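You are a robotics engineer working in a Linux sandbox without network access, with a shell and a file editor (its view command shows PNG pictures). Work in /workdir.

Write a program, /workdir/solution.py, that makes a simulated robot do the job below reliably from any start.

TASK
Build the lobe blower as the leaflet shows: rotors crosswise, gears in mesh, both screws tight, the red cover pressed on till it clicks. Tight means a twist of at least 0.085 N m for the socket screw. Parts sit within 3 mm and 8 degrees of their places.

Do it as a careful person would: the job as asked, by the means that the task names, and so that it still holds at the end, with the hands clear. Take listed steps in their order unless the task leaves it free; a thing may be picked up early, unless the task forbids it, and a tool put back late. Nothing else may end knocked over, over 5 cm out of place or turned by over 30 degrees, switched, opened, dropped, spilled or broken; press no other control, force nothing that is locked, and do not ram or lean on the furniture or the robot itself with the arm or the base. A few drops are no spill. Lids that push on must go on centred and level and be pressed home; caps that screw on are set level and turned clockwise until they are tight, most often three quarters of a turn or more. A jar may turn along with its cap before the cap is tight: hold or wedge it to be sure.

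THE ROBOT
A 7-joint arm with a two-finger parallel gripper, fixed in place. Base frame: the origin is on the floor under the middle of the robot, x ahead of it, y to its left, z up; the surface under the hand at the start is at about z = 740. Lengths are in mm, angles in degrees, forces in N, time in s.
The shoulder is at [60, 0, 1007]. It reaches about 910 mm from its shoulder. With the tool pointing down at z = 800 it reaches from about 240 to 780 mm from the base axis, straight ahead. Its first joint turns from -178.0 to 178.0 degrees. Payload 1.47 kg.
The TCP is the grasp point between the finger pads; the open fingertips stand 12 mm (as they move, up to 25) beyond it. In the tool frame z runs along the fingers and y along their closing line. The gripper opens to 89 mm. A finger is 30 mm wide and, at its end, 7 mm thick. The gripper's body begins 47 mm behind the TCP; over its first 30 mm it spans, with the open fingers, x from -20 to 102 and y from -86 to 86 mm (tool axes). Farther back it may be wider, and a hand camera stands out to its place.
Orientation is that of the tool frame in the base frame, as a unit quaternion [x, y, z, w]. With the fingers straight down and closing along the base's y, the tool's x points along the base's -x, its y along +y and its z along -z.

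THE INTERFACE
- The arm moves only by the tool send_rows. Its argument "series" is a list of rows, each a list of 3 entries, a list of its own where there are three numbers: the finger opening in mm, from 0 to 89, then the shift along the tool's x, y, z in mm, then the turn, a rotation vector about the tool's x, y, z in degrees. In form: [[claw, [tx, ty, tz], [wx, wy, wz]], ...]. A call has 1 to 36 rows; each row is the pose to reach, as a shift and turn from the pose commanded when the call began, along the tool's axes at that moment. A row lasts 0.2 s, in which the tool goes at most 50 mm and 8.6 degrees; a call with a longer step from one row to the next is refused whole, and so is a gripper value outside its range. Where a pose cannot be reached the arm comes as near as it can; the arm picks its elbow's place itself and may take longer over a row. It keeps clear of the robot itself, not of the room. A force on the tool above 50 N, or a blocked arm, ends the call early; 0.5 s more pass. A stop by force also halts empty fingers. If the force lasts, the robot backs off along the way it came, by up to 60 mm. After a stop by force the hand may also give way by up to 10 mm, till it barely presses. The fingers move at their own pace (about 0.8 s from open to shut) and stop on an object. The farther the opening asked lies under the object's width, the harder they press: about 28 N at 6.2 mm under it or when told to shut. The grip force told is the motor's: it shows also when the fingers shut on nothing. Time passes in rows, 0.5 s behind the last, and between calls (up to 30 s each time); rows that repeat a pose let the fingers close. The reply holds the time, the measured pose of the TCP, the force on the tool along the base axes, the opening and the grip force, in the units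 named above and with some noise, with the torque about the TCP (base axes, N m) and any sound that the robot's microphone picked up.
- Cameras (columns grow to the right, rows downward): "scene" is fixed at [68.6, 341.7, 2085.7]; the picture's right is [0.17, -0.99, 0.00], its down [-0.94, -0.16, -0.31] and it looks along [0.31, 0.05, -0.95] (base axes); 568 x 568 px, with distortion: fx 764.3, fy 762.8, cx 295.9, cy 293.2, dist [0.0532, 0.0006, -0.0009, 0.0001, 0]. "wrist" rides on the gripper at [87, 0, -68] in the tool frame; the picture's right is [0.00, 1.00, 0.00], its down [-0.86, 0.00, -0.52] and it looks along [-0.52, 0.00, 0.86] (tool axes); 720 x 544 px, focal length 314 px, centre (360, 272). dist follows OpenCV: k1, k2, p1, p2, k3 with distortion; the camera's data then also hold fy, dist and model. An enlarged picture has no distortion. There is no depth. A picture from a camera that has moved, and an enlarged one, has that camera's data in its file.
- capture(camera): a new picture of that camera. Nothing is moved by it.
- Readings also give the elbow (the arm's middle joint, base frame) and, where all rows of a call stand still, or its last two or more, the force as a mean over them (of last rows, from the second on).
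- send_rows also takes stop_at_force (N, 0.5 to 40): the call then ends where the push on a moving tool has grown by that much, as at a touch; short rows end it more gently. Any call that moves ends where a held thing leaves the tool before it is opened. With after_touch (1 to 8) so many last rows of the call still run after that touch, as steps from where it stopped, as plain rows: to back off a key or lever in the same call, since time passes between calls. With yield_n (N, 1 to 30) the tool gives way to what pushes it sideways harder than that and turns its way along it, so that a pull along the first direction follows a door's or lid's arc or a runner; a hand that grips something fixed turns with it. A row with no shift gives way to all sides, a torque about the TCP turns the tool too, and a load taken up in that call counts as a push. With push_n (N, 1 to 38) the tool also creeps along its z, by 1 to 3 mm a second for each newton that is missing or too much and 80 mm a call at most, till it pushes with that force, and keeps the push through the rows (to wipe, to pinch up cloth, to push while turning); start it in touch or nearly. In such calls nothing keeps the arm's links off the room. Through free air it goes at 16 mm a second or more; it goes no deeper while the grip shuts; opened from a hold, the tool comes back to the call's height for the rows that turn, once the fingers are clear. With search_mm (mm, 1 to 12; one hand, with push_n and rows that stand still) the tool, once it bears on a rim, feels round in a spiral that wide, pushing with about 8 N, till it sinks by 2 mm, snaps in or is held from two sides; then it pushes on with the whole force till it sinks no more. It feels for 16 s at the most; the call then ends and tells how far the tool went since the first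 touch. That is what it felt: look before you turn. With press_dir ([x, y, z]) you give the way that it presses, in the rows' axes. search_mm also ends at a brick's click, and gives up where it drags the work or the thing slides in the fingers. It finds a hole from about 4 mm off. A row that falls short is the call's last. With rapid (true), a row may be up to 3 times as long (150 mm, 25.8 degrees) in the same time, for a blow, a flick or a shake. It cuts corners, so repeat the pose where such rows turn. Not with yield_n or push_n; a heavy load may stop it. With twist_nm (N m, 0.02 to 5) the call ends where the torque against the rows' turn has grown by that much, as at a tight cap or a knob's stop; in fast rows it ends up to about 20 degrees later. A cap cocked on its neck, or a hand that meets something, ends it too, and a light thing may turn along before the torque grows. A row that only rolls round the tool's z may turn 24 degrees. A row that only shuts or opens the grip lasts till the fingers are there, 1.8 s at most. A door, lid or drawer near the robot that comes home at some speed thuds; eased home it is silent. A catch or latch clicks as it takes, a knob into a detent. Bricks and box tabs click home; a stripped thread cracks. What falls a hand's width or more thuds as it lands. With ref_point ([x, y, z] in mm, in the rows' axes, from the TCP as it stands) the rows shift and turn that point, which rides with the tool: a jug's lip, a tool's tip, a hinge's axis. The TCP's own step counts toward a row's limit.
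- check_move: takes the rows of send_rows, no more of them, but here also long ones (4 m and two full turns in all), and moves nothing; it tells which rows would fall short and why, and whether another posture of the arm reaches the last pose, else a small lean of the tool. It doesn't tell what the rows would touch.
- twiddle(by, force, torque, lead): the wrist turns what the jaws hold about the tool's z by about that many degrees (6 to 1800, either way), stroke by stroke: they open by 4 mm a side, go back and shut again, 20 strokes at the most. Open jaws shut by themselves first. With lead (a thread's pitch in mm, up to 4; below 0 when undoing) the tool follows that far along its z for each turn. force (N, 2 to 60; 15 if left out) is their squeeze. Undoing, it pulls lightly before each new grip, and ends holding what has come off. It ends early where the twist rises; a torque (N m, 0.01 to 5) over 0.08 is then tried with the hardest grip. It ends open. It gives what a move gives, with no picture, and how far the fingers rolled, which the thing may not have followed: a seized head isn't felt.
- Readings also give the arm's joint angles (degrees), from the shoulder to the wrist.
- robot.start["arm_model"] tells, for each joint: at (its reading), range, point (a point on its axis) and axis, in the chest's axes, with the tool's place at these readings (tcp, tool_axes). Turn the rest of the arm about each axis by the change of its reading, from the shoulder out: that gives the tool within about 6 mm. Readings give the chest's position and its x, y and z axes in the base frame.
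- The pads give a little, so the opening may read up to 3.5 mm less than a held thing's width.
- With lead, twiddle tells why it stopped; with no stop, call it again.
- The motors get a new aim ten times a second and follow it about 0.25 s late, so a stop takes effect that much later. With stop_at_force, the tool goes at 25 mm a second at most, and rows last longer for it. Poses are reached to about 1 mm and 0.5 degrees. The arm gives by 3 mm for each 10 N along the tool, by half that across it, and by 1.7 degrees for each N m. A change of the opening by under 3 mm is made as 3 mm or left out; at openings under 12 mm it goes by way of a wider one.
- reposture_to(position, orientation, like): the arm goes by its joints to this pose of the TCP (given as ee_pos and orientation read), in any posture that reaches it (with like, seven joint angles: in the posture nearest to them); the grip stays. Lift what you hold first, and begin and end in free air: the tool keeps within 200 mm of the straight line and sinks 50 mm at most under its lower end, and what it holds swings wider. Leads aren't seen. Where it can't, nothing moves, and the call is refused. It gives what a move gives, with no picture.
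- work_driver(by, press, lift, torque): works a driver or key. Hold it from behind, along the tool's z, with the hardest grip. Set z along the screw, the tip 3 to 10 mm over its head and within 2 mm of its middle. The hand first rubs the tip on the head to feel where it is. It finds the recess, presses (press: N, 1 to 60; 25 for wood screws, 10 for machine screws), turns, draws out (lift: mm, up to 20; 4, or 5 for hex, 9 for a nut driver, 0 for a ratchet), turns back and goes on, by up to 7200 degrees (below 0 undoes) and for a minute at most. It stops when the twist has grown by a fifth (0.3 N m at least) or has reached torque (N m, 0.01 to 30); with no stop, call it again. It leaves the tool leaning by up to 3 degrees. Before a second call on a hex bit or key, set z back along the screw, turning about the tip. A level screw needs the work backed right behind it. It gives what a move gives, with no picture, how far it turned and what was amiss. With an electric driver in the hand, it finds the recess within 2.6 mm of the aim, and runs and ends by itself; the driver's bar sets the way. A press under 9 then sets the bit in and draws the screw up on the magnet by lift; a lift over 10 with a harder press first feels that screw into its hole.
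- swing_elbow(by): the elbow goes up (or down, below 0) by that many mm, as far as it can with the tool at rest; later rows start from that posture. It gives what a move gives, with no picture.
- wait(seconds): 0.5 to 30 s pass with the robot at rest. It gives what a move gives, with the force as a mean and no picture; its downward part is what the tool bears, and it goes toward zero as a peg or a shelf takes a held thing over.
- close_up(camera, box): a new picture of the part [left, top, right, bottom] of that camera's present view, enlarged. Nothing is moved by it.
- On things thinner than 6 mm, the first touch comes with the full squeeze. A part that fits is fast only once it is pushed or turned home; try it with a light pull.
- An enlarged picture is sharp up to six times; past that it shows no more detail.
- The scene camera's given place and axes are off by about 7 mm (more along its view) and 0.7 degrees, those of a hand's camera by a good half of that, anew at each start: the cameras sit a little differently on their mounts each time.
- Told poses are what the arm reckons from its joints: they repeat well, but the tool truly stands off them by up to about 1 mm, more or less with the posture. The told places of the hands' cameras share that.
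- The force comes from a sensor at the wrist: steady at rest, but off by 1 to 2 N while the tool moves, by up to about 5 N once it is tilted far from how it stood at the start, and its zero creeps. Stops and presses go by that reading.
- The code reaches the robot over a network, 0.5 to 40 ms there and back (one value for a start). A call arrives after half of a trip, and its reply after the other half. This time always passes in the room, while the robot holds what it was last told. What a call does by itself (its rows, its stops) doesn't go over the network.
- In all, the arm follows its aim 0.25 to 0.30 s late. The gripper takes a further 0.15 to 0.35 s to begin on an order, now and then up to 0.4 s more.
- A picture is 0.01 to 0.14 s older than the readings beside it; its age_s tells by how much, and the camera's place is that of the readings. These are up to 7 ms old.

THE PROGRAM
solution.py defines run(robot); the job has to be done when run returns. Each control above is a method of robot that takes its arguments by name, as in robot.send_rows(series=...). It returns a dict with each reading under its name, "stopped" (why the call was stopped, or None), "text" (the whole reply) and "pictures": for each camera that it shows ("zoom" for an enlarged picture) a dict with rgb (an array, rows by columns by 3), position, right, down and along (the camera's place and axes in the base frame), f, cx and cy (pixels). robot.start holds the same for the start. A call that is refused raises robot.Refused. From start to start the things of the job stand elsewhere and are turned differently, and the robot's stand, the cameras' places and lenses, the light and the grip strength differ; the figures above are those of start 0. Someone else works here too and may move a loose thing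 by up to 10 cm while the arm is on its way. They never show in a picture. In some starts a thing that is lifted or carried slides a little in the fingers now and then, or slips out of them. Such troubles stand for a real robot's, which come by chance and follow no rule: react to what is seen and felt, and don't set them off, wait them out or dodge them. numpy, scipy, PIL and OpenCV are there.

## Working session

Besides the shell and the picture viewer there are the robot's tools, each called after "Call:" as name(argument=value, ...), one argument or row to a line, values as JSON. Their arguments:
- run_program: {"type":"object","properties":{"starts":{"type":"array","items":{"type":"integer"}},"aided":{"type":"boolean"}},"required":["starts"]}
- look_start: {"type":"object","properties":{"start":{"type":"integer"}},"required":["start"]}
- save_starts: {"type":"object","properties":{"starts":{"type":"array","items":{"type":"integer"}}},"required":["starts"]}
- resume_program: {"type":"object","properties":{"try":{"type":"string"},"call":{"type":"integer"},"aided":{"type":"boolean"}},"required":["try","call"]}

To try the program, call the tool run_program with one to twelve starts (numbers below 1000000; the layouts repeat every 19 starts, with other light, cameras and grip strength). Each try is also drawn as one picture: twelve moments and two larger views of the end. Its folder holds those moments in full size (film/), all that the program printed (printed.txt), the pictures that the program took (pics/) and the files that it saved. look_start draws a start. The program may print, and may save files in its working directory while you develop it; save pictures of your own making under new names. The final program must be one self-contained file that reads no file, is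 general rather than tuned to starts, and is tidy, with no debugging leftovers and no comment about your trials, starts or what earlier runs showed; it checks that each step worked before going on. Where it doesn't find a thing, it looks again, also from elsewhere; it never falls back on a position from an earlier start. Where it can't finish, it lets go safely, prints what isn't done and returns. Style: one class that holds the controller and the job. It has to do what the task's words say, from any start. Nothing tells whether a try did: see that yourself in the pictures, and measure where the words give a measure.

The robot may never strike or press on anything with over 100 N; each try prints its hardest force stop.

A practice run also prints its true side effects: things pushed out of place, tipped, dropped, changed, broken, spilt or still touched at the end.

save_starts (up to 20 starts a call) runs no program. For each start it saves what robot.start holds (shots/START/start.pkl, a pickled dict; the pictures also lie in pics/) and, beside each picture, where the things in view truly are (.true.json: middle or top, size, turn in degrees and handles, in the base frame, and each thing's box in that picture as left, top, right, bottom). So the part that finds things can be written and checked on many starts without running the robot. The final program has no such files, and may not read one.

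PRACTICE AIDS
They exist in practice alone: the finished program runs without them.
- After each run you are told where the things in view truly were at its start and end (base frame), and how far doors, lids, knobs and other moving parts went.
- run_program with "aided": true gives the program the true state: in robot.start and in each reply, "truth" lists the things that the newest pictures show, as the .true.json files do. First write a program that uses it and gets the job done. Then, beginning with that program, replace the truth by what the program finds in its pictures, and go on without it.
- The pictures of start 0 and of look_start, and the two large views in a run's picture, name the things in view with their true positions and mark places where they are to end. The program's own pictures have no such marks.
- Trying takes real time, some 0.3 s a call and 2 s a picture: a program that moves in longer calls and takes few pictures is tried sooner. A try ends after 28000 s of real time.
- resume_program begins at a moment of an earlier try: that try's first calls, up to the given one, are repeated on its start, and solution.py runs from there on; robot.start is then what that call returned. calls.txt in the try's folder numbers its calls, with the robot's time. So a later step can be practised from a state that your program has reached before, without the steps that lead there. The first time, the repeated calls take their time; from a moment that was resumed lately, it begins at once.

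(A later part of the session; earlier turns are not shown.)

```bash
cd /workdir && python3 -c "
from PIL import Image
ims=[Image.open(f'shots/{i}/pics/000_scene.png').convert('RGB') for i in range(19)]
W=Image.new('RGB',(568*3,568*2))
for k in range(0,19,6):
    W=Image.new('RGB',(568*3,568*2))
    for j,im in enumerate(ims[k:k+6]): W.paste(im,((j%3)*568,(j//3)*568))
    W.save(f'pics/scenes_{k}.png')
print([im.size for im in ims])
"
python3 - <<'E'
import json,pickle
for i in range(19):
    d=pickle.load(open(f'/workdir/shots/{i}/start.pkl','rb'))
    t=json.load(open(f'/workdir/shots/{i}/pics/000_scene.true.json'))['things']
    print(i,d['ee_pos'],d['orientation'],d['chest position'],d['joint angles'],d['pictures']['scene']['position'],d['pictures']['wrist']['f'], list(d['pictures']['wrist'].keys()))
    for x in t: print('    ',x['name'],x['centre'],x['size'],x['yaw'],x['foot_top_z'], [k for k in x if k not in ('name','centre','size','yaw','tilt','foot_top_z','box')])
E
```

```text
[(568, 568), (568, 568), (568, 568), (568, 568), (568, 568), (568, 568), (568, 568), (568, 568), (568, 568), (568, 568), (568, 568), (568, 568), (568, 568), (568, 568), (568, 568), (568, 568), (568, 568), (568, 568), (568, 568)]
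0 [402.1, 351.5, 1046.3] [0.0, 1.0, 0.0, 0.0] [0.0, -0.1, 1007.0] [44.3, 2.1, 1.5, 101.4, -0.1, 76.5, -134.2] [  68.6  341.7 2085.7] 313.5 ['position', 'right', 'down', 'along', 'f', 'cx', 'cy', 'age_s', 'rgb']
     blower base plate [445.0, 297.0, 752.0] [160.0, 142.0, 25.0] 134.0 [740.0, 765.0] []
     rotor casing [272.0, 377.0, 758.0] [130.0, 58.0, 37.0] 134.0 [740.0, 777.0] []
     head plate [515.0, 123.0, 749.0] [130.0, 58.0, 18.0] 152.0 [740.0, 758.0] []
     sealed bearing [391.0, 631.0, 747.0] [22.0, 22.0, 15.0] -65.0 [740.0, 755.0] []
     sealed bearing [144.0, 577.0, 747.0] [22.0, 22.0, 15.0] -161.0 [740.0, 755.0] []
     dowel pin [375.0, 573.0, 781.0] [8.0, 8.0, 72.0] -45.0 [745.0, 817.0] []
     lobe rotor [278.0, 555.0, 785.0] [47.0, 23.0, 91.0] -110.0 [740.0, 831.0] []
     timing gear [610.0, 22.0, 748.0] [35.0, 35.0, 17.0] 64.0 [740.0, 757.0] []
     sealed bearing [487.0, 647.0, 747.0] [22.0, 22.0, 15.0] -121.0 [740.0, 755.0] []
     sealed bearing [428.0, 743.0, 747.0] [22.0, 22.0, 15.0] 142.0 [740.0, 755.0] []
     dowel pin [403.0, 544.0, 781.0] [8.0, 8.0, 72.0] -45.0 [745.0, 817.0] []
     lobe rotor [322.0, 433.0, 785.0] [47.0, 23.0, 91.0] -138.0 [740.0, 831.0] []
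     timing gear [613.0, 285.0, 748.0] [35.0, 35.0, 17.0] 166.0 [740.0, 757.0] []
     socket screw [704.0, 258.0, 775.0] [10.0, 10.0, 61.0] -45.0 [745.0, 806.0] []
     socket screw [732.0, 230.0, 775.0] [10.0, 10.0, 61.0] -45.0 [745.0, 806.0] []
     gear cover [525.0, 442.0, 759.0] [78.0, 46.0, 38.0] 46.0 [740.0, 778.0] []
1 [418.1, -12.5, 1029.4] [0.0, 1.0, 0.0, 0.0] [-0.1, 0.2, 1007.1] [75.2, -51.2, -53.4, 126.4, -38.7, 90.2, -145.0] [ 185.8  112.6 2178.5] 313.5 ['position', 'right', 'down', 'along', 'f', 'cx', 'cy', 'age_s', 'rgb']
     blower base plate [458.0, 295.0, 752.0] [160.0, 142.0, 25.0] -158.0 [740.0, 765.0] []
     rotor casing [421.0, 773.0, 758.0] [130.0, 58.0, 37.0] -56.0 [740.0, 777.0] []
     head plate [600.0, 386.0, 749.0] [130.0, 58.0, 18.0] -62.0 [740.0, 758.0] []
     sealed bearing [279.0, 493.0, 747.0] [22.0, 22.0, 15.0] 168.0 [740.0, 755.0] []
     sealed bearing [357.0, 395.0, 747.0] [22.0, 22.0, 15.0] 43.0 [740.0, 755.0] []
     dowel pin [375.0, 573.0, 781.0] [8.0, 8.0, 72.0] -45.0 [745.0, 817.0] []
     lobe rotor [526.0, 526.0, 785.0] [47.0, 23.0, 91.0] -18.0 [740.0, 831.0] []
     timing gear [717.0, 101.0, 748.0] [35.0, 35.0, 17.0] 161.0 [740.0, 757.0] []
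     sealed bearing [321.0, 437.0, 747.0] [22.0, 22.0, 15.0] 123.0 [740.0, 755.0] []
     sealed bearing [147.0, 546.0, 747.0] [22.0, 22.0, 15.0] -74.0 [740.0, 755.0] []
     dowel pin [403.0, 544.0, 781.0] [8.0, 8.0, 72.0] -45.0 [745.0, 817.0] []
     lobe rotor [220.0, 504.0, 785.0] [47.0, 23.0, 91.0] 61.0 [740.0, 831.0] []
     timing gear [582.0, 99.0, 748.0] [35.0, 35.0, 17.0] 14.0 [740.0, 757.0] []
     socket screw [704.0, 258.0, 775.0] [10.0, 10.0, 61.0] -45.0 [745.0, 806.0] []
     socket screw [732.0, 230.0, 775.0] [10.0, 10.0, 61.0] -45.0 [745.0, 806.0] []
     gear cover [652.0, 3.0, 759.0] [78.0, 46.0, 38.0] -128.0 [740.0, 778.0] []
2 [390.6, 31.5, 1073.4] [0.0, 1.0, 0.001, 0.0] [-0.2, -0.1, 1006.9] [79.1, -51.7, -45.8, 123.5, -34.5, 96.6, -137.8] [ 200.1  170.8 1855.7] 313.5 ['position', 'right', 'down', 'along', 'f', 'cx', 'cy', 'age_s', 'rgb']
     blower base plate [449.0, 283.0, 752.0] [160.0, 142.0, 25.0] -108.0 [740.0, 765.0] []
     rotor casing [244.0, 398.0, 758.0] [130.0, 58.0, 37.0] -62.0 [740.0, 777.0] []
     head plate [607.0, -51.0, 749.0] [130.0, 58.0, 18.0] 9.0 [740.0, 758.0] []
     sealed bearing [365.0, 377.0, 747.0] [22.0, 22.0, 15.0] -45.0 [740.0, 755.0] []
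     sealed bearing [317.0, 199.0, 747.0] [22.0, 22.0, 15.0] 147.0 [740.0, 755.0] []
     dowel pin [339.0, 467.0, 781.0] [8.0, 8.0, 72.0] -45.0 [745.0, 817.0] []
     lobe rotor [53.0, 542.0, 785.0] [47.0, 23.0, 91.0] 12.0 [740.0, 831.0] []
     timing gear [637.0, 91.0, 748.0] [35.0, 35.0, 17.0] 32.0 [740.0, 757.0] []
     sealed bearing [101.0, 417.0, 747.0] [22.0, 22.0, 15.0] -97.0 [740.0, 755.0] []
     sealed bearing [169.0, 506.0, 747.0] [22.0, 22.0, 15.0] -146.0 [740.0, 755.0] []
     dowel pin [368.0, 438.0, 781.0] [8.0, 8.0, 72.0] -45.0 [745.0, 817.0] []
     lobe rotor [292.0, 635.0, 785.0] [47.0, 23.0, 91.0] -122.0 [740.0, 831.0] []
     timing gear [755.0, -77.0, 748.0] [35.0, 35.0, 17.0] -166.0 [740.0, 757.0] []
     socket screw [668.0, 152.0, 775.0] [10.0, 10.0, 61.0] -45.0 [745.0, 806.0] []
     socket screw [697.0, 124.0, 775.0] [10.0, 10.0, 61.0] -45.0 [745.0, 806.0] []
     gear cover [521.0, 61.0, 759.0] [78.0, 46.0, 38.0] 119.0 [740.0, 778.0] []
3 [429.9, 292.1, 1037.9] [0.0, 1.0, 0.0, 0.0] [0.2, -0.2, 1006.9] [37.6, -1.5, 0.6, 106.9, 0.0, 74.6, -141.7] [-542.5  613.7 1641.4] 313.5 ['position', 'right', 'down', 'along', 'f', 'cx', 'cy', 'age_s', 'rgb']
     blower base plate [504.0, 224.0, 752.0] [160.0, 142.0, 25.0] -46.0 [740.0, 765.0] []
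     rotor casing [376.0, 324.0, 758.0] [130.0, 58.0, 37.0] 79.0 [740.0, 777.0] []
     head plate [745.0, -123.0, 749.0] [130.0, 58.0, 18.0] 102.0 [740.0, 758.0] []
     sealed bearing [249.0, 625.0, 747.0] [22.0, 22.0, 15.0] 146.0 [740.0, 755.0] []
     sealed bearing [172.0, 510.0, 747.0] [22.0, 22.0, 15.0] -94.0 [740.0, 755.0] []
     dowel pin [410.0, 467.0, 781.0] [8.0, 8.0, 72.0] -45.0 [745.0, 817.0] []
     lobe rotor [168.0, 417.0, 785.0] [47.0, 23.0, 91.0] 96.0 [740.0, 831.0] []
     timing gear [551.0, 50.0, 748.0] [35.0, 35.0, 17.0] 83.0 [740.0, 757.0] []
     sealed bearing [227.0, 328.0, 747.0] [22.0, 22.0, 15.0] -39.0 [740.0, 755.0] []
     sealed bearing [274.0, 354.0, 747.0] [22.0, 22.0, 15.0] 125.0 [740.0, 755.0] []
     dowel pin [438.0, 438.0, 781.0] [8.0, 8.0, 72.0] -45.0 [745.0, 817.0] []
     lobe rotor [348.0, 645.0, 785.0] [47.0, 23.0, 91.0] 2.0 [740.0, 831.0] []
     timing gear [673.0, -42.0, 748.0] [35.0, 35.0, 17.0] -163.0 [740.0, 757.0] []
     socket screw [739.0, 152.0, 775.0] [10.0, 10.0, 61.0] -45.0 [745.0, 806.0] []
     socket screw [767.0, 124.0, 775.0] [10.0, 10.0, 61.0] -45.0 [745.0, 806.0] []
     gear cover [566.0, 394.0, 759.0] [78.0, 46.0, 38.0] -94.0 [740.0, 778.0] []
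4 [406.1, 347.0, 1025.8] [0.0, 1.0, 0.0, 0.0] [-0.1, 0.0, 1007.1] [43.5, 2.2, 1.6, 104.7, -0.1, 73.1, -134.9] [ 180.7 -287.  1771.3] 313.5 ['position', 'right', 'down', 'along', 'f', 'cx', 'cy', 'age_s', 'rgb']
     blower base plate [469.0, -6.0, 752.0] [160.0, 142.0, 25.0] 96.0 [740.0, 765.0] []
     rotor casing [388.0, 214.0, 758.0] [130.0, 58.0, 37.0] 23.0 [740.0, 777.0] []
     head plate [314.0, -200.0, 749.0] [130.0, 58.0, 18.0] -119.0 [740.0, 758.0] []
     sealed bearing [321.0, 363.0, 747.0] [22.0, 22.0, 15.0] 109.0 [740.0, 755.0] []
     sealed bearing [412.0, 328.0, 747.0] [22.0, 22.0, 15.0] 135.0 [740.0, 755.0] []
     dowel pin [520.0, 240.0, 781.0] [8.0, 8.0, 72.0] -90.0 [745.0, 817.0] []
     lobe rotor [295.0, 313.0, 785.0] [47.0, 23.0, 91.0] 165.0 [740.0, 831.0] []
     timing gear [501.0, -139.0, 748.0] [35.0, 35.0, 17.0] 76.0 [740.0, 757.0] []
     sealed bearing [648.0, 308.0, 747.0] [22.0, 22.0, 15.0] -14.0 [740.0, 755.0] []
     sealed bearing [337.0, 34.0, 747.0] [22.0, 22.0, 15.0] -80.0 [740.0, 755.0] []
     dowel pin [520.0, 200.0, 781.0] [8.0, 8.0, 72.0] -90.0 [745.0, 817.0] []
     lobe rotor [645.0, 377.0, 785.0] [47.0, 23.0, 91.0] 46.0 [740.0, 831.0] []
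     timing gear [290.0, -47.0, 748.0] [35.0, 35.0, 17.0] -92.0 [740.0, 757.0] []
     socket screw [530.0, -215.0, 775.0] [10.0, 10.0, 61.0] -90.0 [745.0, 806.0] []
     socket screw [530.0, -255.0, 775.0] [10.0, 10.0, 61.0] -90.0 [745.0, 806.0] []
     gear cover [453.0, -320.0, 759.0] [78.0, 46.0, 38.0] 92.0 [740.0, 778.0] []
5 [214.5, 302.3, 1076.7] [0.0, 1.0, 0.0, 0.0] [-0.0, 0.1, 1007.1] [61.9, -27.0, 0.8, 124.6, 0.3, 82.4, -117.4] [ 280.1 -118.2 1774.3] 313.5 ['position', 'right', 'down', 'along', 'f', 'cx', 'cy', 'age_s', 'rgb']
     blower base plate [457.0, 210.0, 752.0] [160.0, 142.0, 25.0] 26.0 [740.0, 765.0] []
     rotor casing [264.0, 379.0, 758.0] [130.0, 58.0, 37.0] 28.0 [740.0, 777.0] []
     head plate [671.0, -82.0, 749.0] [130.0, 58.0, 18.0] 43.0 [740.0, 758.0] []
     sealed bearing [324.0, 614.0, 747.0] [22.0, 22.0, 15.0] -56.0 [740.0, 755.0] []
     sealed bearing [374.0, 352.0, 747.0] [22.0, 22.0, 15.0] 28.0 [740.0, 755.0] []
     dowel pin [304.0, 502.0, 781.0] [8.0, 8.0, 72.0] -45.0 [745.0, 817.0] []
     lobe rotor [378.0, 511.0, 785.0] [47.0, 23.0, 91.0] -101.0 [740.0, 831.0] []
     timing gear [522.0, 30.0, 748.0] [35.0, 35.0, 17.0] -178.0 [740.0, 757.0] []
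     sealed bearing [194.0, 303.0, 747.0] [22.0, 22.0, 15.0] -169.0 [740.0, 755.0] []
     sealed bearing [122.0, 464.0, 747.0] [22.0, 22.0, 15.0] 66.0 [740.0, 755.0] []
     dowel pin [332.0, 474.0, 781.0] [8.0, 8.0, 72.0] -45.0 [745.0, 817.0] []
     lobe rotor [313.0, 263.0, 785.0] [47.0, 23.0, 91.0] 164.0 [740.0, 831.0] []
     timing gear [566.0, 118.0, 748.0] [35.0, 35.0, 17.0] -154.0 [740.0, 757.0] []
     socket screw [633.0, 187.0, 775.0] [10.0, 10.0, 61.0] -45.0 [745.0, 806.0] []
     socket screw [661.0, 159.0, 775.0] [10.0, 10.0, 61.0] -45.0 [745.0, 806.0] []
     gear cover [333.0, 112.0, 759.0] [78.0, 46.0, 38.0] 117.0 [740.0, 778.0] []
6 [91.8, 470.2, 985.6] [0.0, 1.0, 0.0, 0.0] [-0.0, -0.1, 1007.0] [85.6, -0.3, 0.6, 114.2, 0.0, 66.2, -93.9] [ 395.7  -34.9 1860.6] 313.5 ['position', 'right', 'down', 'along', 'f', 'cx', 'cy', 'age_s', 'rgb']
     blower base plate [323.0, 340.0, 752.0] [160.0, 142.0, 25.0] -137.0 [740.0, 765.0] []
     rotor casing [122.0, 336.0, 758.0] [130.0, 58.0, 37.0] 135.0 [740.0, 777.0] []
     head plate [551.0, 380.0, 749.0] [130.0, 58.0, 18.0] 28.0 [740.0, 758.0] []
     sealed bearing [100.0, 457.0, 747.0] [22.0, 22.0, 15.0] 136.0 [740.0, 755.0] []
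     sealed bearing [124.0, 562.0, 747.0] [22.0, 22.0, 15.0] -38.0 [740.0, 755.0] []
     dowel pin [269.0, 537.0, 781.0] [8.0, 8.0, 72.0] -45.0 [745.0, 817.0] []
     lobe rotor [185.0, 442.0, 785.0] [47.0, 23.0, 91.0] -38.0 [740.0, 831.0] []
     timing gear [742.0, 41.0, 748.0] [35.0, 35.0, 17.0] -115.0 [740.0, 757.0] []
     sealed bearing [100.0, 744.0, 747.0] [22.0, 22.0, 15.0] -95.0 [740.0, 755.0] []
     sealed bearing [161.0, 524.0, 747.0] [22.0, 22.0, 15.0] 82.0 [740.0, 755.0] []
     dowel pin [297.0, 509.0, 781.0] [8.0, 8.0, 72.0] -45.0 [745.0, 817.0] []
     lobe rotor [491.0, 459.0, 785.0] [47.0, 23.0, 91.0] 79.0 [740.0, 831.0] []
     timing gear [448.0, 37.0, 748.0] [35.0, 35.0, 17.0] -9.0 [740.0, 757.0] []
     socket screw [598.0, 223.0, 775.0] [10.0, 10.0, 61.0] -45.0 [745.0, 806.0] []
     socket screw [626.0, 194.0, 775.0] [10.0, 10.0, 61.0] -45.0 [745.0, 806.0] []
     gear cover [421.0, 148.0, 759.0] [78.0, 46.0, 38.0] 103.0 [740.0, 778.0] []
7 [410.6, 213.7, 1068.7] [0.0, 1.0, 0.0, 0.0] [-0.1, 0.1, 1007.0] [58.5, -14.7, -23.7, 114.1, -6.0, 79.4, -143.3] [-437.5  522.8 1508.2] 313.5 ['position', 'right', 'down', 'along', 'f', 'cx', 'cy', 'age_s', 'rgb']
     blower base plate [504.0, 306.0, 752.0] [160.0, 142.0, 25.0] 70.0 [740.0, 765.0] []
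     rotor casing [270.0, 318.0, 758.0] [130.0, 58.0, 37.0] -125.0 [740.0, 777.0] []
     head plate [354.0, 176.0, 749.0] [130.0, 58.0, 18.0] 8.0 [740.0, 758.0] []
     sealed bearing [315.0, 571.0, 747.0] [22.0, 22.0, 15.0] 56.0 [740.0, 755.0] []
     sealed bearing [91.0, 447.0, 747.0] [22.0, 22.0, 15.0] 88.0 [740.0, 755.0] []
     dowel pin [304.0, 502.0, 781.0] [8.0, 8.0, 72.0] -45.0 [745.0, 817.0] []
     lobe rotor [430.0, 432.0, 785.0] [47.0, 23.0, 91.0] -20.0 [740.0, 831.0] []
     timing gear [484.0, 91.0, 748.0] [35.0, 35.0, 17.0] 113.0 [740.0, 757.0] []
     sealed bearing [239.0, 204.0, 747.0] [22.0, 22.0, 15.0] -92.0 [740.0, 755.0] []
     sealed bearing [68.0, 617.0, 747.0] [22.0, 22.0, 15.0] -125.0 [740.0, 755.0] []
     dowel pin [332.0, 474.0, 781.0] [8.0, 8.0, 72.0] -45.0 [745.0, 817.0] []
     lobe rotor [367.0, 642.0, 785.0] [47.0, 23.0, 91.0] 165.0 [740.0, 831.0] []
     timing gear [660.0, -154.0, 748.0] [35.0, 35.0, 17.0] -48.0 [740.0, 757.0] []
     socket screw [633.0, 187.0, 775.0] [10.0, 10.0, 61.0] -45.0 [745.0, 806.0] []
     socket screw [661.0, 159.0, 775.0] [10.0, 10.0, 61.0] -45.0 [745.0, 806.0] []
     gear cover [528.0, 10.0, 759.0] [78.0, 46.0, 38.0] -131.0 [740.0, 778.0] []
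8 [130.5, 462.2, 992.8] [0.0, 1.0, 0.0, 0.0] [0.2, 0.2, 1007.0] [80.9, -1.3, 0.4, 114.1, 0.0, 67.2, -98.7] [ 278.9  135.3 1847.5] 313.5 ['position', 'right', 'down', 'along', 'f', 'cx', 'cy', 'age_s', 'rgb']
     blower base plate [437.0, 336.0, 752.0] [160.0, 142.0, 25.0] 42.0 [740.0, 765.0] []
     rotor casing [264.0, 412.0, 758.0] [130.0, 58.0, 37.0] -48.0 [740.0, 777.0] []
     head plate [591.0, 196.0, 749.0] [130.0, 58.0, 18.0] 53.0 [740.0, 758.0] []
     sealed bearing [338.0, 434.0, 747.0] [22.0, 22.0, 15.0] -5.0 [740.0, 755.0] []
     sealed bearing [143.0, 518.0, 747.0] [22.0, 22.0, 15.0] -123.0 [740.0, 755.0] []
     dowel pin [375.0, 573.0, 781.0] [8.0, 8.0, 72.0] -45.0 [745.0, 817.0] []
     lobe rotor [228.0, 612.0, 785.0] [47.0, 23.0, 91.0] 62.0 [740.0, 831.0] []
     timing gear [721.0, 318.0, 748.0] [35.0, 35.0, 17.0] -17.0 [740.0, 757.0] []
     sealed bearing [283.0, 765.0, 747.0] [22.0, 22.0, 15.0] -131.0 [740.0, 755.0] []
     sealed bearing [163.0, 458.0, 747.0] [22.0, 22.0, 15.0] -19.0 [740.0, 755.0] []
     dowel pin [403.0, 544.0, 781.0] [8.0, 8.0, 72.0] -45.0 [745.0, 817.0] []
     lobe rotor [498.0, 466.0, 785.0] [47.0, 23.0, 91.0] -130.0 [740.0, 831.0] []
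     timing gear [522.0, 87.0, 748.0] [35.0, 35.0, 17.0] 158.0 [740.0, 757.0] []
     socket screw [704.0, 258.0, 775.0] [10.0, 10.0, 61.0] -45.0 [745.0, 806.0] []
     socket screw [732.0, 230.0, 775.0] [10.0, 10.0, 61.0] -45.0 [745.0, 806.0] []
     gear cover [717.0, 99.0, 759.0] [78.0, 46.0, 38.0] 51.0 [740.0, 778.0] []
9 [189.0, 433.8, 1088.5] [0.0, 1.0, 0.0, 0.0] [0.0, -0.0, 1007.0] [72.4, -5.0, 0.9, 102.5, 0.1, 82.5, -106.7] [ 614.3 -514.3 1358.9] 313.5 ['position', 'right', 'down', 'along', 'f', 'cx', 'cy', 'age_s', 'rgb']
     blower base plate [429.0, 187.0, 752.0] [160.0, 142.0, 25.0] 41.0 [740.0, 765.0] []
     rotor casing [242.0, 290.0, 758.0] [130.0, 58.0, 37.0] -63.0 [740.0, 777.0] []
     head plate [525.0, 29.0, 749.0] [130.0, 58.0, 18.0] -35.0 [740.0, 758.0] []
     sealed bearing [220.0, 491.0, 747.0] [22.0, 22.0, 15.0] -145.0 [740.0, 755.0] []
     sealed bearing [316.0, 623.0, 747.0] [22.0, 22.0, 15.0] 162.0 [740.0, 755.0] []
     dowel pin [339.0, 467.0, 781.0] [8.0, 8.0, 72.0] -45.0 [745.0, 817.0] []
     lobe rotor [448.0, 369.0, 785.0] [47.0, 23.0, 91.0] 116.0 [740.0, 831.0] []
     timing gear [576.0, -98.0, 748.0] [35.0, 35.0, 17.0] 167.0 [740.0, 757.0] []
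     sealed bearing [200.0, 404.0, 747.0] [22.0, 22.0, 15.0] -13.0 [740.0, 755.0] []
     sealed bearing [402.0, 348.0, 747.0] [22.0, 22.0, 15.0] 147.0 [740.0, 755.0] []
     dowel pin [368.0, 438.0, 781.0] [8.0, 8.0, 72.0] -45.0 [745.0, 817.0] []
     lobe rotor [132.0, 468.0, 785.0] [47.0, 23.0, 91.0] -150.0 [740.0, 831.0] []
     timing gear [636.0, 257.0, 748.0] [35.0, 35.0, 17.0] -23.0 [740.0, 757.0] []
     socket screw [668.0, 152.0, 775.0] [10.0, 10.0, 61.0] -45.0 [745.0, 806.0] []
     socket screw [697.0, 124.0, 775.0] [10.0, 10.0, 61.0] -45.0 [745.0, 806.0] []
     gear cover [626.0, 69.0, 759.0] [78.0, 46.0, 38.0] -42.0 [740.0, 778.0] []
10 [477.4, -1.0, 1073.8] [0.002, 1.0, 0.001, 0.001] [-0.0, -0.1, 1007.0] [84.3, -38.2, -61.5, 110.1, -32.9, 90.2, -151.1] [   3.4  128.3 2150.2] 313.5 ['position', 'right', 'down', 'along', 'f', 'cx', 'cy', 'age_s', 'rgb']
     blower base plate [396.0, 397.0, 752.0] [160.0, 142.0, 25.0] 138.0 [740.0, 765.0] []
     rotor casing [167.0, 374.0, 758.0] [130.0, 58.0, 37.0] -170.0 [740.0, 777.0] []
     head plate [436.0, 100.0, 749.0] [130.0, 58.0, 18.0] -140.0 [740.0, 758.0] []
     sealed bearing [56.0, 429.0, 747.0] [22.0, 22.0, 15.0] 105.0 [740.0, 755.0] []
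     sealed bearing [148.0, 529.0, 747.0] [22.0, 22.0, 15.0] 157.0 [740.0, 755.0] []
     dowel pin [269.0, 537.0, 781.0] [8.0, 8.0, 72.0] -45.0 [745.0, 817.0] []
     lobe rotor [269.0, 323.0, 785.0] [47.0, 23.0, 91.0] 178.0 [740.0, 831.0] []
     timing gear [325.0, 292.0, 748.0] [35.0, 35.0, 17.0] -118.0 [740.0, 757.0] []
     sealed bearing [90.0, 570.0, 747.0] [22.0, 22.0, 15.0] 41.0 [740.0, 755.0] []
     sealed bearing [47.0, 501.0, 747.0] [22.0, 22.0, 15.0] 116.0 [740.0, 755.0] []
     dowel pin [297.0, 509.0, 781.0] [8.0, 8.0, 72.0] -45.0 [745.0, 817.0] []
     lobe rotor [336.0, 594.0, 785.0] [47.0, 23.0, 91.0] 121.0 [740.0, 831.0] []
     timing gear [664.0, 20.0, 748.0] [35.0, 35.0, 17.0] -72.0 [740.0, 757.0] []
     socket screw [598.0, 223.0, 775.0] [10.0, 10.0, 61.0] -45.0 [745.0, 806.0] []
     socket screw [626.0, 194.0, 775.0] [10.0, 10.0, 61.0] -45.0 [745.0, 806.0] []
     gear cover [500.0, 268.0, 759.0] [78.0, 46.0, 38.0] -39.0 [740.0, 778.0] []
11 [460.8, -47.3, 1028.8] [0.0, 1.0, 0.001, 0.0] [0.1, 0.0, 1006.9] [-93.1, -48.0, 61.8, 118.7, 40.9, 89.3, 137.5] [ 249.3  156.  1861.1] 313.5 ['position', 'right', 'down', 'along', 'f', 'cx', 'cy', 'age_s', 'rgb']
     blower base plate [495.0, 351.0, 752.0] [160.0, 142.0, 25.0] 129.0 [740.0, 765.0] []
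     rotor casing [336.0, 442.0, 758.0] [130.0, 58.0, 37.0] 74.0 [740.0, 777.0] []
     head plate [407.0, 181.0, 749.0] [130.0, 58.0, 18.0] -124.0 [740.0, 758.0] []
     sealed bearing [307.0, 287.0, 747.0] [22.0, 22.0, 15.0] 77.0 [740.0, 755.0] []
     sealed bearing [271.0, 253.0, 747.0] [22.0, 22.0, 15.0] -63.0 [740.0, 755.0] []
     dowel pin [233.0, 573.0, 781.0] [8.0, 8.0, 72.0] -45.0 [745.0, 817.0] []
     lobe rotor [158.0, 550.0, 785.0] [47.0, 23.0, 91.0] 29.0 [740.0, 831.0] []
     timing gear [469.0, 9.0, 748.0] [35.0, 35.0, 17.0] -167.0 [740.0, 757.0] []
     sealed bearing [-34.0, 587.0, 747.0] [22.0, 22.0, 15.0] 98.0 [740.0, 755.0] []
     sealed bearing [214.0, 303.0, 747.0] [22.0, 22.0, 15.0] 6.0 [740.0, 755.0] []
     dowel pin [262.0, 544.0, 781.0] [8.0, 8.0, 72.0] -45.0 [745.0, 817.0] []
     lobe rotor [104.0, 606.0, 785.0] [47.0, 23.0, 91.0] 158.0 [740.0, 831.0] []
     timing gear [518.0, 138.0, 748.0] [35.0, 35.0, 17.0] -90.0 [740.0, 757.0] []
     socket screw [562.0, 258.0, 775.0] [10.0, 10.0, 61.0] -45.0 [745.0, 806.0] []
     socket screw [590.0, 230.0, 775.0] [10.0, 10.0, 61.0] -45.0 [745.0, 806.0] []
     gear cover [692.0, 109.0, 759.0] [78.0, 46.0, 38.0] -147.0 [740.0, 778.0] []
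12 [182.0, 339.1, 1080.9] [0.0, 1.0, 0.001, 0.0] [0.1, -0.3, 1007.1] [69.2, -22.9, 0.8, 120.7, 0.3, 82.1, -110.1] [ 110.2  169.5 2139.4] 313.5 ['position', 'right', 'down', 'along', 'f', 'cx', 'cy', 'age_s', 'rgb']
     blower base plate [461.0, 329.0, 752.0] [160.0, 142.0, 25.0] 41.0 [740.0, 765.0] []
     rotor casing [465.0, 590.0, 758.0] [130.0, 58.0, 37.0] -42.0 [740.0, 777.0] []
     head plate [627.0, 385.0, 749.0] [130.0, 58.0, 18.0] -22.0 [740.0, 758.0] []
     sealed bearing [313.0, 463.0, 747.0] [22.0, 22.0, 15.0] -131.0 [740.0, 755.0] []
     sealed bearing [575.0, 491.0, 747.0] [22.0, 22.0, 15.0] 47.0 [740.0, 755.0] []
     dowel pin [410.0, 537.0, 781.0] [8.0, 8.0, 72.0] -45.0 [745.0, 817.0] []
     lobe rotor [377.0, 417.0, 785.0] [47.0, 23.0, 91.0] 141.0 [740.0, 831.0] []
     timing gear [604.0, 209.0, 748.0] [35.0, 35.0, 17.0] 131.0 [740.0, 757.0] []
     sealed bearing [171.0, 563.0, 747.0] [22.0, 22.0, 15.0] -86.0 [740.0, 755.0] []
     sealed bearing [262.0, 538.0, 747.0] [22.0, 22.0, 15.0] -39.0 [740.0, 755.0] []
     dowel pin [438.0, 509.0, 781.0] [8.0, 8.0, 72.0] -45.0 [745.0, 817.0] []
     lobe rotor [324.0, 785.0, 785.0] [47.0, 23.0, 91.0] -162.0 [740.0, 831.0] []
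     timing gear [478.0, 169.0, 748.0] [35.0, 35.0, 17.0] -20.0 [740.0, 757.0] []
     socket screw [739.0, 223.0, 775.0] [10.0, 10.0, 61.0] -45.0 [745.0, 806.0] []
     socket screw [767.0, 194.0, 775.0] [10.0, 10.0, 61.0] -45.0 [745.0, 806.0] []
     gear cover [649.0, 52.0, 759.0] [78.0, 46.0, 38.0] -124.0 [740.0, 778.0] []
13 [405.5, 347.3, 1064.9] [0.0, 1.0, 0.001, 0.0] [0.0, 0.2, 1006.9] [43.6, 2.0, 1.6, 98.5, 0.0, 79.5, -134.9] [  71.7  159.  2163.2] 313.5 ['position', 'right', 'down', 'along', 'f', 'cx', 'cy', 'age_s', 'rgb']
     blower base plate [653.0, 334.0, 752.0] [160.0, 142.0, 25.0] -36.0 [740.0, 765.0] []
     rotor casing [303.0, 354.0, 758.0] [130.0, 58.0, 37.0] -76.0 [740.0, 777.0] []
     head plate [434.0, 192.0, 749.0] [130.0, 58.0, 18.0] -20.0 [740.0, 758.0] []
     sealed bearing [509.0, 382.0, 747.0] [22.0, 22.0, 15.0] -129.0 [740.0, 755.0] []
     sealed bearing [247.0, 550.0, 747.0] [22.0, 22.0, 15.0] 154.0 [740.0, 755.0] []
     dowel pin [410.0, 537.0, 781.0] [8.0, 8.0, 72.0] -45.0 [745.0, 817.0] []
     lobe rotor [163.0, 590.0, 785.0] [47.0, 23.0, 91.0] 97.0 [740.0, 831.0] []
     timing gear [583.0, 162.0, 748.0] [35.0, 35.0, 17.0] -116.0 [740.0, 757.0] []
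     sealed bearing [369.0, 417.0, 747.0] [22.0, 22.0, 15.0] 170.0 [740.0, 755.0] []
     sealed bearing [222.0, 458.0, 747.0] [22.0, 22.0, 15.0] -43.0 [740.0, 755.0] []
     dowel pin [438.0, 509.0, 781.0] [8.0, 8.0, 72.0] -45.0 [745.0, 817.0] []
     lobe rotor [336.0, 514.0, 785.0] [47.0, 23.0, 91.0] -17.0 [740.0, 831.0] []
     timing gear [591.0, 76.0, 748.0] [35.0, 35.0, 17.0] -12.0 [740.0, 757.0] []
     socket screw [739.0, 223.0, 775.0] [10.0, 10.0, 61.0] -45.0 [745.0, 806.0] []
     socket screw [767.0, 194.0, 775.0] [10.0, 10.0, 61.0] -45.0 [745.0, 806.0] []
     gear cover [833.0, 11.0, 759.0] [78.0, 46.0, 38.0] -7.0 [740.0, 778.0] []
14 [346.3, 113.5, 1030.8] [0.001, 1.0, 0.001, 0.0] [-0.2, 0.0, 1007.0] [62.6, -40.8, -30.4, 136.1, -19.5, 81.0, -138.1] [-364.4  515.1 1506.3] 313.5 ['position', 'right', 'down', 'along', 'f', 'cx', 'cy', 'age_s', 'rgb']
     blower base plate [514.0, 217.0, 752.0] [160.0, 142.0, 25.0] -137.0 [740.0, 765.0] []
     rotor casing [132.0, 476.0, 758.0] [130.0, 58.0, 37.0] -140.0 [740.0, 777.0] []
     head plate [307.0, 198.0, 749.0] [130.0, 58.0, 18.0] 165.0 [740.0, 758.0] []
     sealed bearing [374.0, 373.0, 747.0] [22.0, 22.0, 15.0] 157.0 [740.0, 755.0] []
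     sealed bearing [370.0, 263.0, 747.0] [22.0, 22.0, 15.0] 59.0 [740.0, 755.0] []
     dowel pin [304.0, 502.0, 781.0] [8.0, 8.0, 72.0] -45.0 [745.0, 817.0] []
     lobe rotor [250.0, 436.0, 785.0] [47.0, 23.0, 91.0] -56.0 [740.0, 831.0] []
     timing gear [811.0, 87.0, 748.0] [35.0, 35.0, 17.0] -15.0 [740.0, 757.0] []
     sealed bearing [111.0, 661.0, 747.0] [22.0, 22.0, 15.0] -106.0 [740.0, 755.0] []
     sealed bearing [345.0, 298.0, 747.0] [22.0, 22.0, 15.0] 122.0 [740.0, 755.0] []
     dowel pin [332.0, 474.0, 781.0] [8.0, 8.0, 72.0] -45.0 [745.0, 817.0] []
     lobe rotor [90.0, 545.0, 785.0] [47.0, 23.0, 91.0] -162.0 [740.0, 831.0] []
     timing gear [797.0, -86.0, 748.0] [35.0, 35.0, 17.0] -42.0 [740.0, 757.0] []
     socket screw [633.0, 187.0, 775.0] [10.0, 10.0, 61.0] -45.0 [745.0, 806.0] []
     socket screw [661.0, 159.0, 775.0] [10.0, 10.0, 61.0] -45.0 [745.0, 806.0] []
     gear cover [564.0, 28.0, 759.0] [78.0, 46.0, 38.0] -102.0 [740.0, 778.0] []
15 [430.3, 259.6, 1064.9] [0.0, 1.0, 0.0, 0.0] [-0.1, 0.1, 1007.0] [35.2, -5.3, -0.2, 106.7, 0.0, 78.6, -145.0] [  57.9 -429.3 2128.6] 313.5 ['position', 'right', 'down', 'along', 'f', 'cx', 'cy', 'age_s', 'rgb']
     blower base plate [456.0, -102.0, 752.0] [160.0, 142.0, 25.0] 67.0 [740.0, 765.0] []
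     rotor casing [287.0, -115.0, 758.0] [130.0, 58.0, 37.0] 113.0 [740.0, 777.0] []
     head plate [428.0, -270.0, 749.0] [130.0, 58.0, 18.0] -159.0 [740.0, 758.0] []
     sealed bearing [340.0, 43.0, 747.0] [22.0, 22.0, 15.0] 179.0 [740.0, 755.0] []
     sealed bearing [470.0, 285.0, 747.0] [22.0, 22.0, 15.0] 75.0 [740.0, 755.0] []
     dowel pin [520.0, 90.0, 781.0] [8.0, 8.0, 72.0] -90.0 [745.0, 817.0] []
     lobe rotor [345.0, 243.0, 785.0] [47.0, 23.0, 91.0] -153.0 [740.0, 831.0] []
     timing gear [332.0, -473.0, 748.0] [35.0, 35.0, 17.0] 115.0 [740.0, 757.0] []
     sealed bearing [284.0, 56.0, 747.0] [22.0, 22.0, 15.0] -3.0 [740.0, 755.0] []
     sealed bearing [560.0, 369.0, 747.0] [22.0, 22.0, 15.0] 79.0 [740.0, 755.0] []
     dowel pin [520.0, 50.0, 781.0] [8.0, 8.0, 72.0] -90.0 [745.0, 817.0] []
     lobe rotor [597.0, -121.0, 785.0] [47.0, 23.0, 91.0] -38.0 [740.0, 831.0] []
     timing gear [302.0, -242.0, 748.0] [35.0, 35.0, 17.0] 68.0 [740.0, 757.0] []
     socket screw [530.0, -365.0, 775.0] [10.0, 10.0, 61.0] -90.0 [745.0, 806.0] []
     socket screw [530.0, -405.0, 775.0] [10.0, 10.0, 61.0] -90.0 [745.0, 806.0] []
     gear cover [413.0, -465.0, 759.0] [78.0, 46.0, 38.0] 3.0 [740.0, 778.0] []
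16 [457.3, 71.5, 1030.1] [0.0, 1.0, -0.001, 0.0] [0.1, 0.1, 1006.8] [92.5, -42.7, -61.3, 119.0, -36.7, 85.9, -137.7] [  27.8  846.6 1768. ] 313.5 ['position', 'right', 'down', 'along', 'f', 'cx', 'cy', 'age_s', 'rgb']
     blower base plate [461.0, 0.0, 752.0] [160.0, 142.0, 25.0] 73.0 [740.0, 765.0] []
     rotor casing [380.0, 224.0, 758.0] [130.0, 58.0, 37.0] -97.0 [740.0, 777.0] []
     head plate [509.0, -230.0, 749.0] [130.0, 58.0, 18.0] 22.0 [740.0, 758.0] []
     sealed bearing [536.0, 381.0, 747.0] [22.0, 22.0, 15.0] 42.0 [740.0, 755.0] []
     sealed bearing [494.0, 295.0, 747.0] [22.0, 22.0, 15.0] 102.0 [740.0, 755.0] []
     dowel pin [620.0, 190.0, 781.0] [8.0, 8.0, 72.0] -90.0 [745.0, 817.0] []
     lobe rotor [380.0, 421.0, 785.0] [47.0, 23.0, 91.0] 22.0 [740.0, 831.0] []
     timing gear [480.0, -427.0, 748.0] [35.0, 35.0, 17.0] 89.0 [740.0, 757.0] []
     sealed bearing [438.0, 360.0, 747.0] [22.0, 22.0, 15.0] 73.0 [740.0, 755.0] []
     sealed bearing [732.0, 328.0, 747.0] [22.0, 22.0, 15.0] -106.0 [740.0, 755.0] []
     dowel pin [620.0, 150.0, 781.0] [8.0, 8.0, 72.0] -90.0 [745.0, 817.0] []
     lobe rotor [495.0, 155.0, 785.0] [47.0, 23.0, 91.0] -42.0 [740.0, 831.0] []
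     timing gear [455.0, -516.0, 748.0] [35.0, 35.0, 17.0] 127.0 [740.0, 757.0] []
     socket screw [630.0, -265.0, 775.0] [10.0, 10.0, 61.0] -90.0 [745.0, 806.0] []
     socket screw [630.0, -305.0, 775.0] [10.0, 10.0, 61.0] -90.0 [745.0, 806.0] []
     gear cover [385.0, -509.0, 759.0] [78.0, 46.0, 38.0] 94.0 [740.0, 778.0] []
17 [367.2, 136.0, 1032.2] [0.001, 1.0, 0.001, 0.001] [0.0, 0.2, 1007.1] [63.0, -33.6, -30.6, 132.1, -16.7, 78.1, -139.6] [ 248.4  199.5 1844.2] 313.5 ['position', 'right', 'down', 'along', 'f', 'cx', 'cy', 'age_s', 'rgb']
     blower base plate [549.0, 286.0, 752.0] [160.0, 142.0, 25.0] -56.0 [740.0, 765.0] []
     rotor casing [268.0, 292.0, 758.0] [130.0, 58.0, 37.0] 82.0 [740.0, 777.0] []
     head plate [529.0, 20.0, 749.0] [130.0, 58.0, 18.0] 161.0 [740.0, 758.0] []
     sealed bearing [421.0, 184.0, 747.0] [22.0, 22.0, 15.0] -13.0 [740.0, 755.0] []
     sealed bearing [372.0, 610.0, 747.0] [22.0, 22.0, 15.0] -114.0 [740.0, 755.0] []
     dowel pin [410.0, 467.0, 781.0] [8.0, 8.0, 72.0] -45.0 [745.0, 817.0] []
     lobe rotor [125.0, 609.0, 785.0] [47.0, 23.0, 91.0] 59.0 [740.0, 831.0] []
     timing gear [698.0, 39.0, 748.0] [35.0, 35.0, 17.0] 107.0 [740.0, 757.0] []
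     sealed bearing [421.0, 554.0, 747.0] [22.0, 22.0, 15.0] -13.0 [740.0, 755.0] []
     sealed bearing [366.0, 421.0, 747.0] [22.0, 22.0, 15.0] 82.0 [740.0, 755.0] []
     dowel pin [438.0, 438.0, 781.0] [8.0, 8.0, 72.0] -45.0 [745.0, 817.0] []
     lobe rotor [484.0, 574.0, 785.0] [47.0, 23.0, 91.0] -134.0 [740.0, 831.0] []
     timing gear [749.0, -1.0, 748.0] [35.0, 35.0, 17.0] 68.0 [740.0, 757.0] []
     socket screw [739.0, 152.0, 775.0] [10.0, 10.0, 61.0] -45.0 [745.0, 806.0] []
     socket screw [767.0, 124.0, 775.0] [10.0, 10.0, 61.0] -45.0 [745.0, 806.0] []
     gear cover [693.0, 223.0, 759.0] [78.0, 46.0, 38.0] -109.0 [740.0, 778.0] []
18 [385.3, 292.5, 1063.1] [0.0, 1.0, 0.0, 0.0] [0.1, -0.0, 1007.1] [41.1, -8.2, 0.8, 110.1, 0.1, 78.1, -138.2] [ 134.1   41.2 2152.7] 313.5 ['position', 'right', 'down', 'along', 'f', 'cx', 'cy', 'age_s', 'rgb']
     blower base plate [312.0, 321.0, 752.0] [160.0, 142.0, 25.0] 31.0 [740.0, 765.0] []
     rotor casing [126.0, 456.0, 758.0] [130.0, 58.0, 37.0] 134.0 [740.0, 777.0] []
     head plate [473.0, 230.0, 749.0] [130.0, 58.0, 18.0] 157.0 [740.0, 758.0] []
     sealed bearing [237.0, 437.0, 747.0] [22.0, 22.0, 15.0] 70.0 [740.0, 755.0] []
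     sealed bearing [377.0, 445.0, 747.0] [22.0, 22.0, 15.0] -158.0 [740.0, 755.0] []
     dowel pin [233.0, 573.0, 781.0] [8.0, 8.0, 72.0] -45.0 [745.0, 817.0] []
     lobe rotor [263.0, 708.0, 785.0] [47.0, 23.0, 91.0] -68.0 [740.0, 831.0] []
     timing gear [378.0, 153.0, 748.0] [35.0, 35.0, 17.0] 79.0 [740.0, 757.0] []
     sealed bearing [20.0, 512.0, 747.0] [22.0, 22.0, 15.0] -172.0 [740.0, 755.0] []
     sealed bearing [369.0, 523.0, 747.0] [22.0, 22.0, 15.0] -135.0 [740.0, 755.0] []
     dowel pin [262.0, 544.0, 781.0] [8.0, 8.0, 72.0] -45.0 [745.0, 817.0] []
     lobe rotor [146.0, 539.0, 785.0] [47.0, 23.0, 91.0] -44.0 [740.0, 831.0] []
     timing gear [531.0, 38.0, 748.0] [35.0, 35.0, 17.0] 118.0 [740.0, 757.0] []
     socket screw [562.0, 258.0, 775.0] [10.0, 10.0, 61.0] -45.0 [745.0, 806.0] []
     socket screw [590.0, 230.0, 775.0] [10.0, 10.0, 61.0] -45.0 [745.0, 806.0] []
     gear cover [581.0, -70.0, 759.0] [78.0, 46.0, 38.0] -111.0 [740.0, 778.0] []
```

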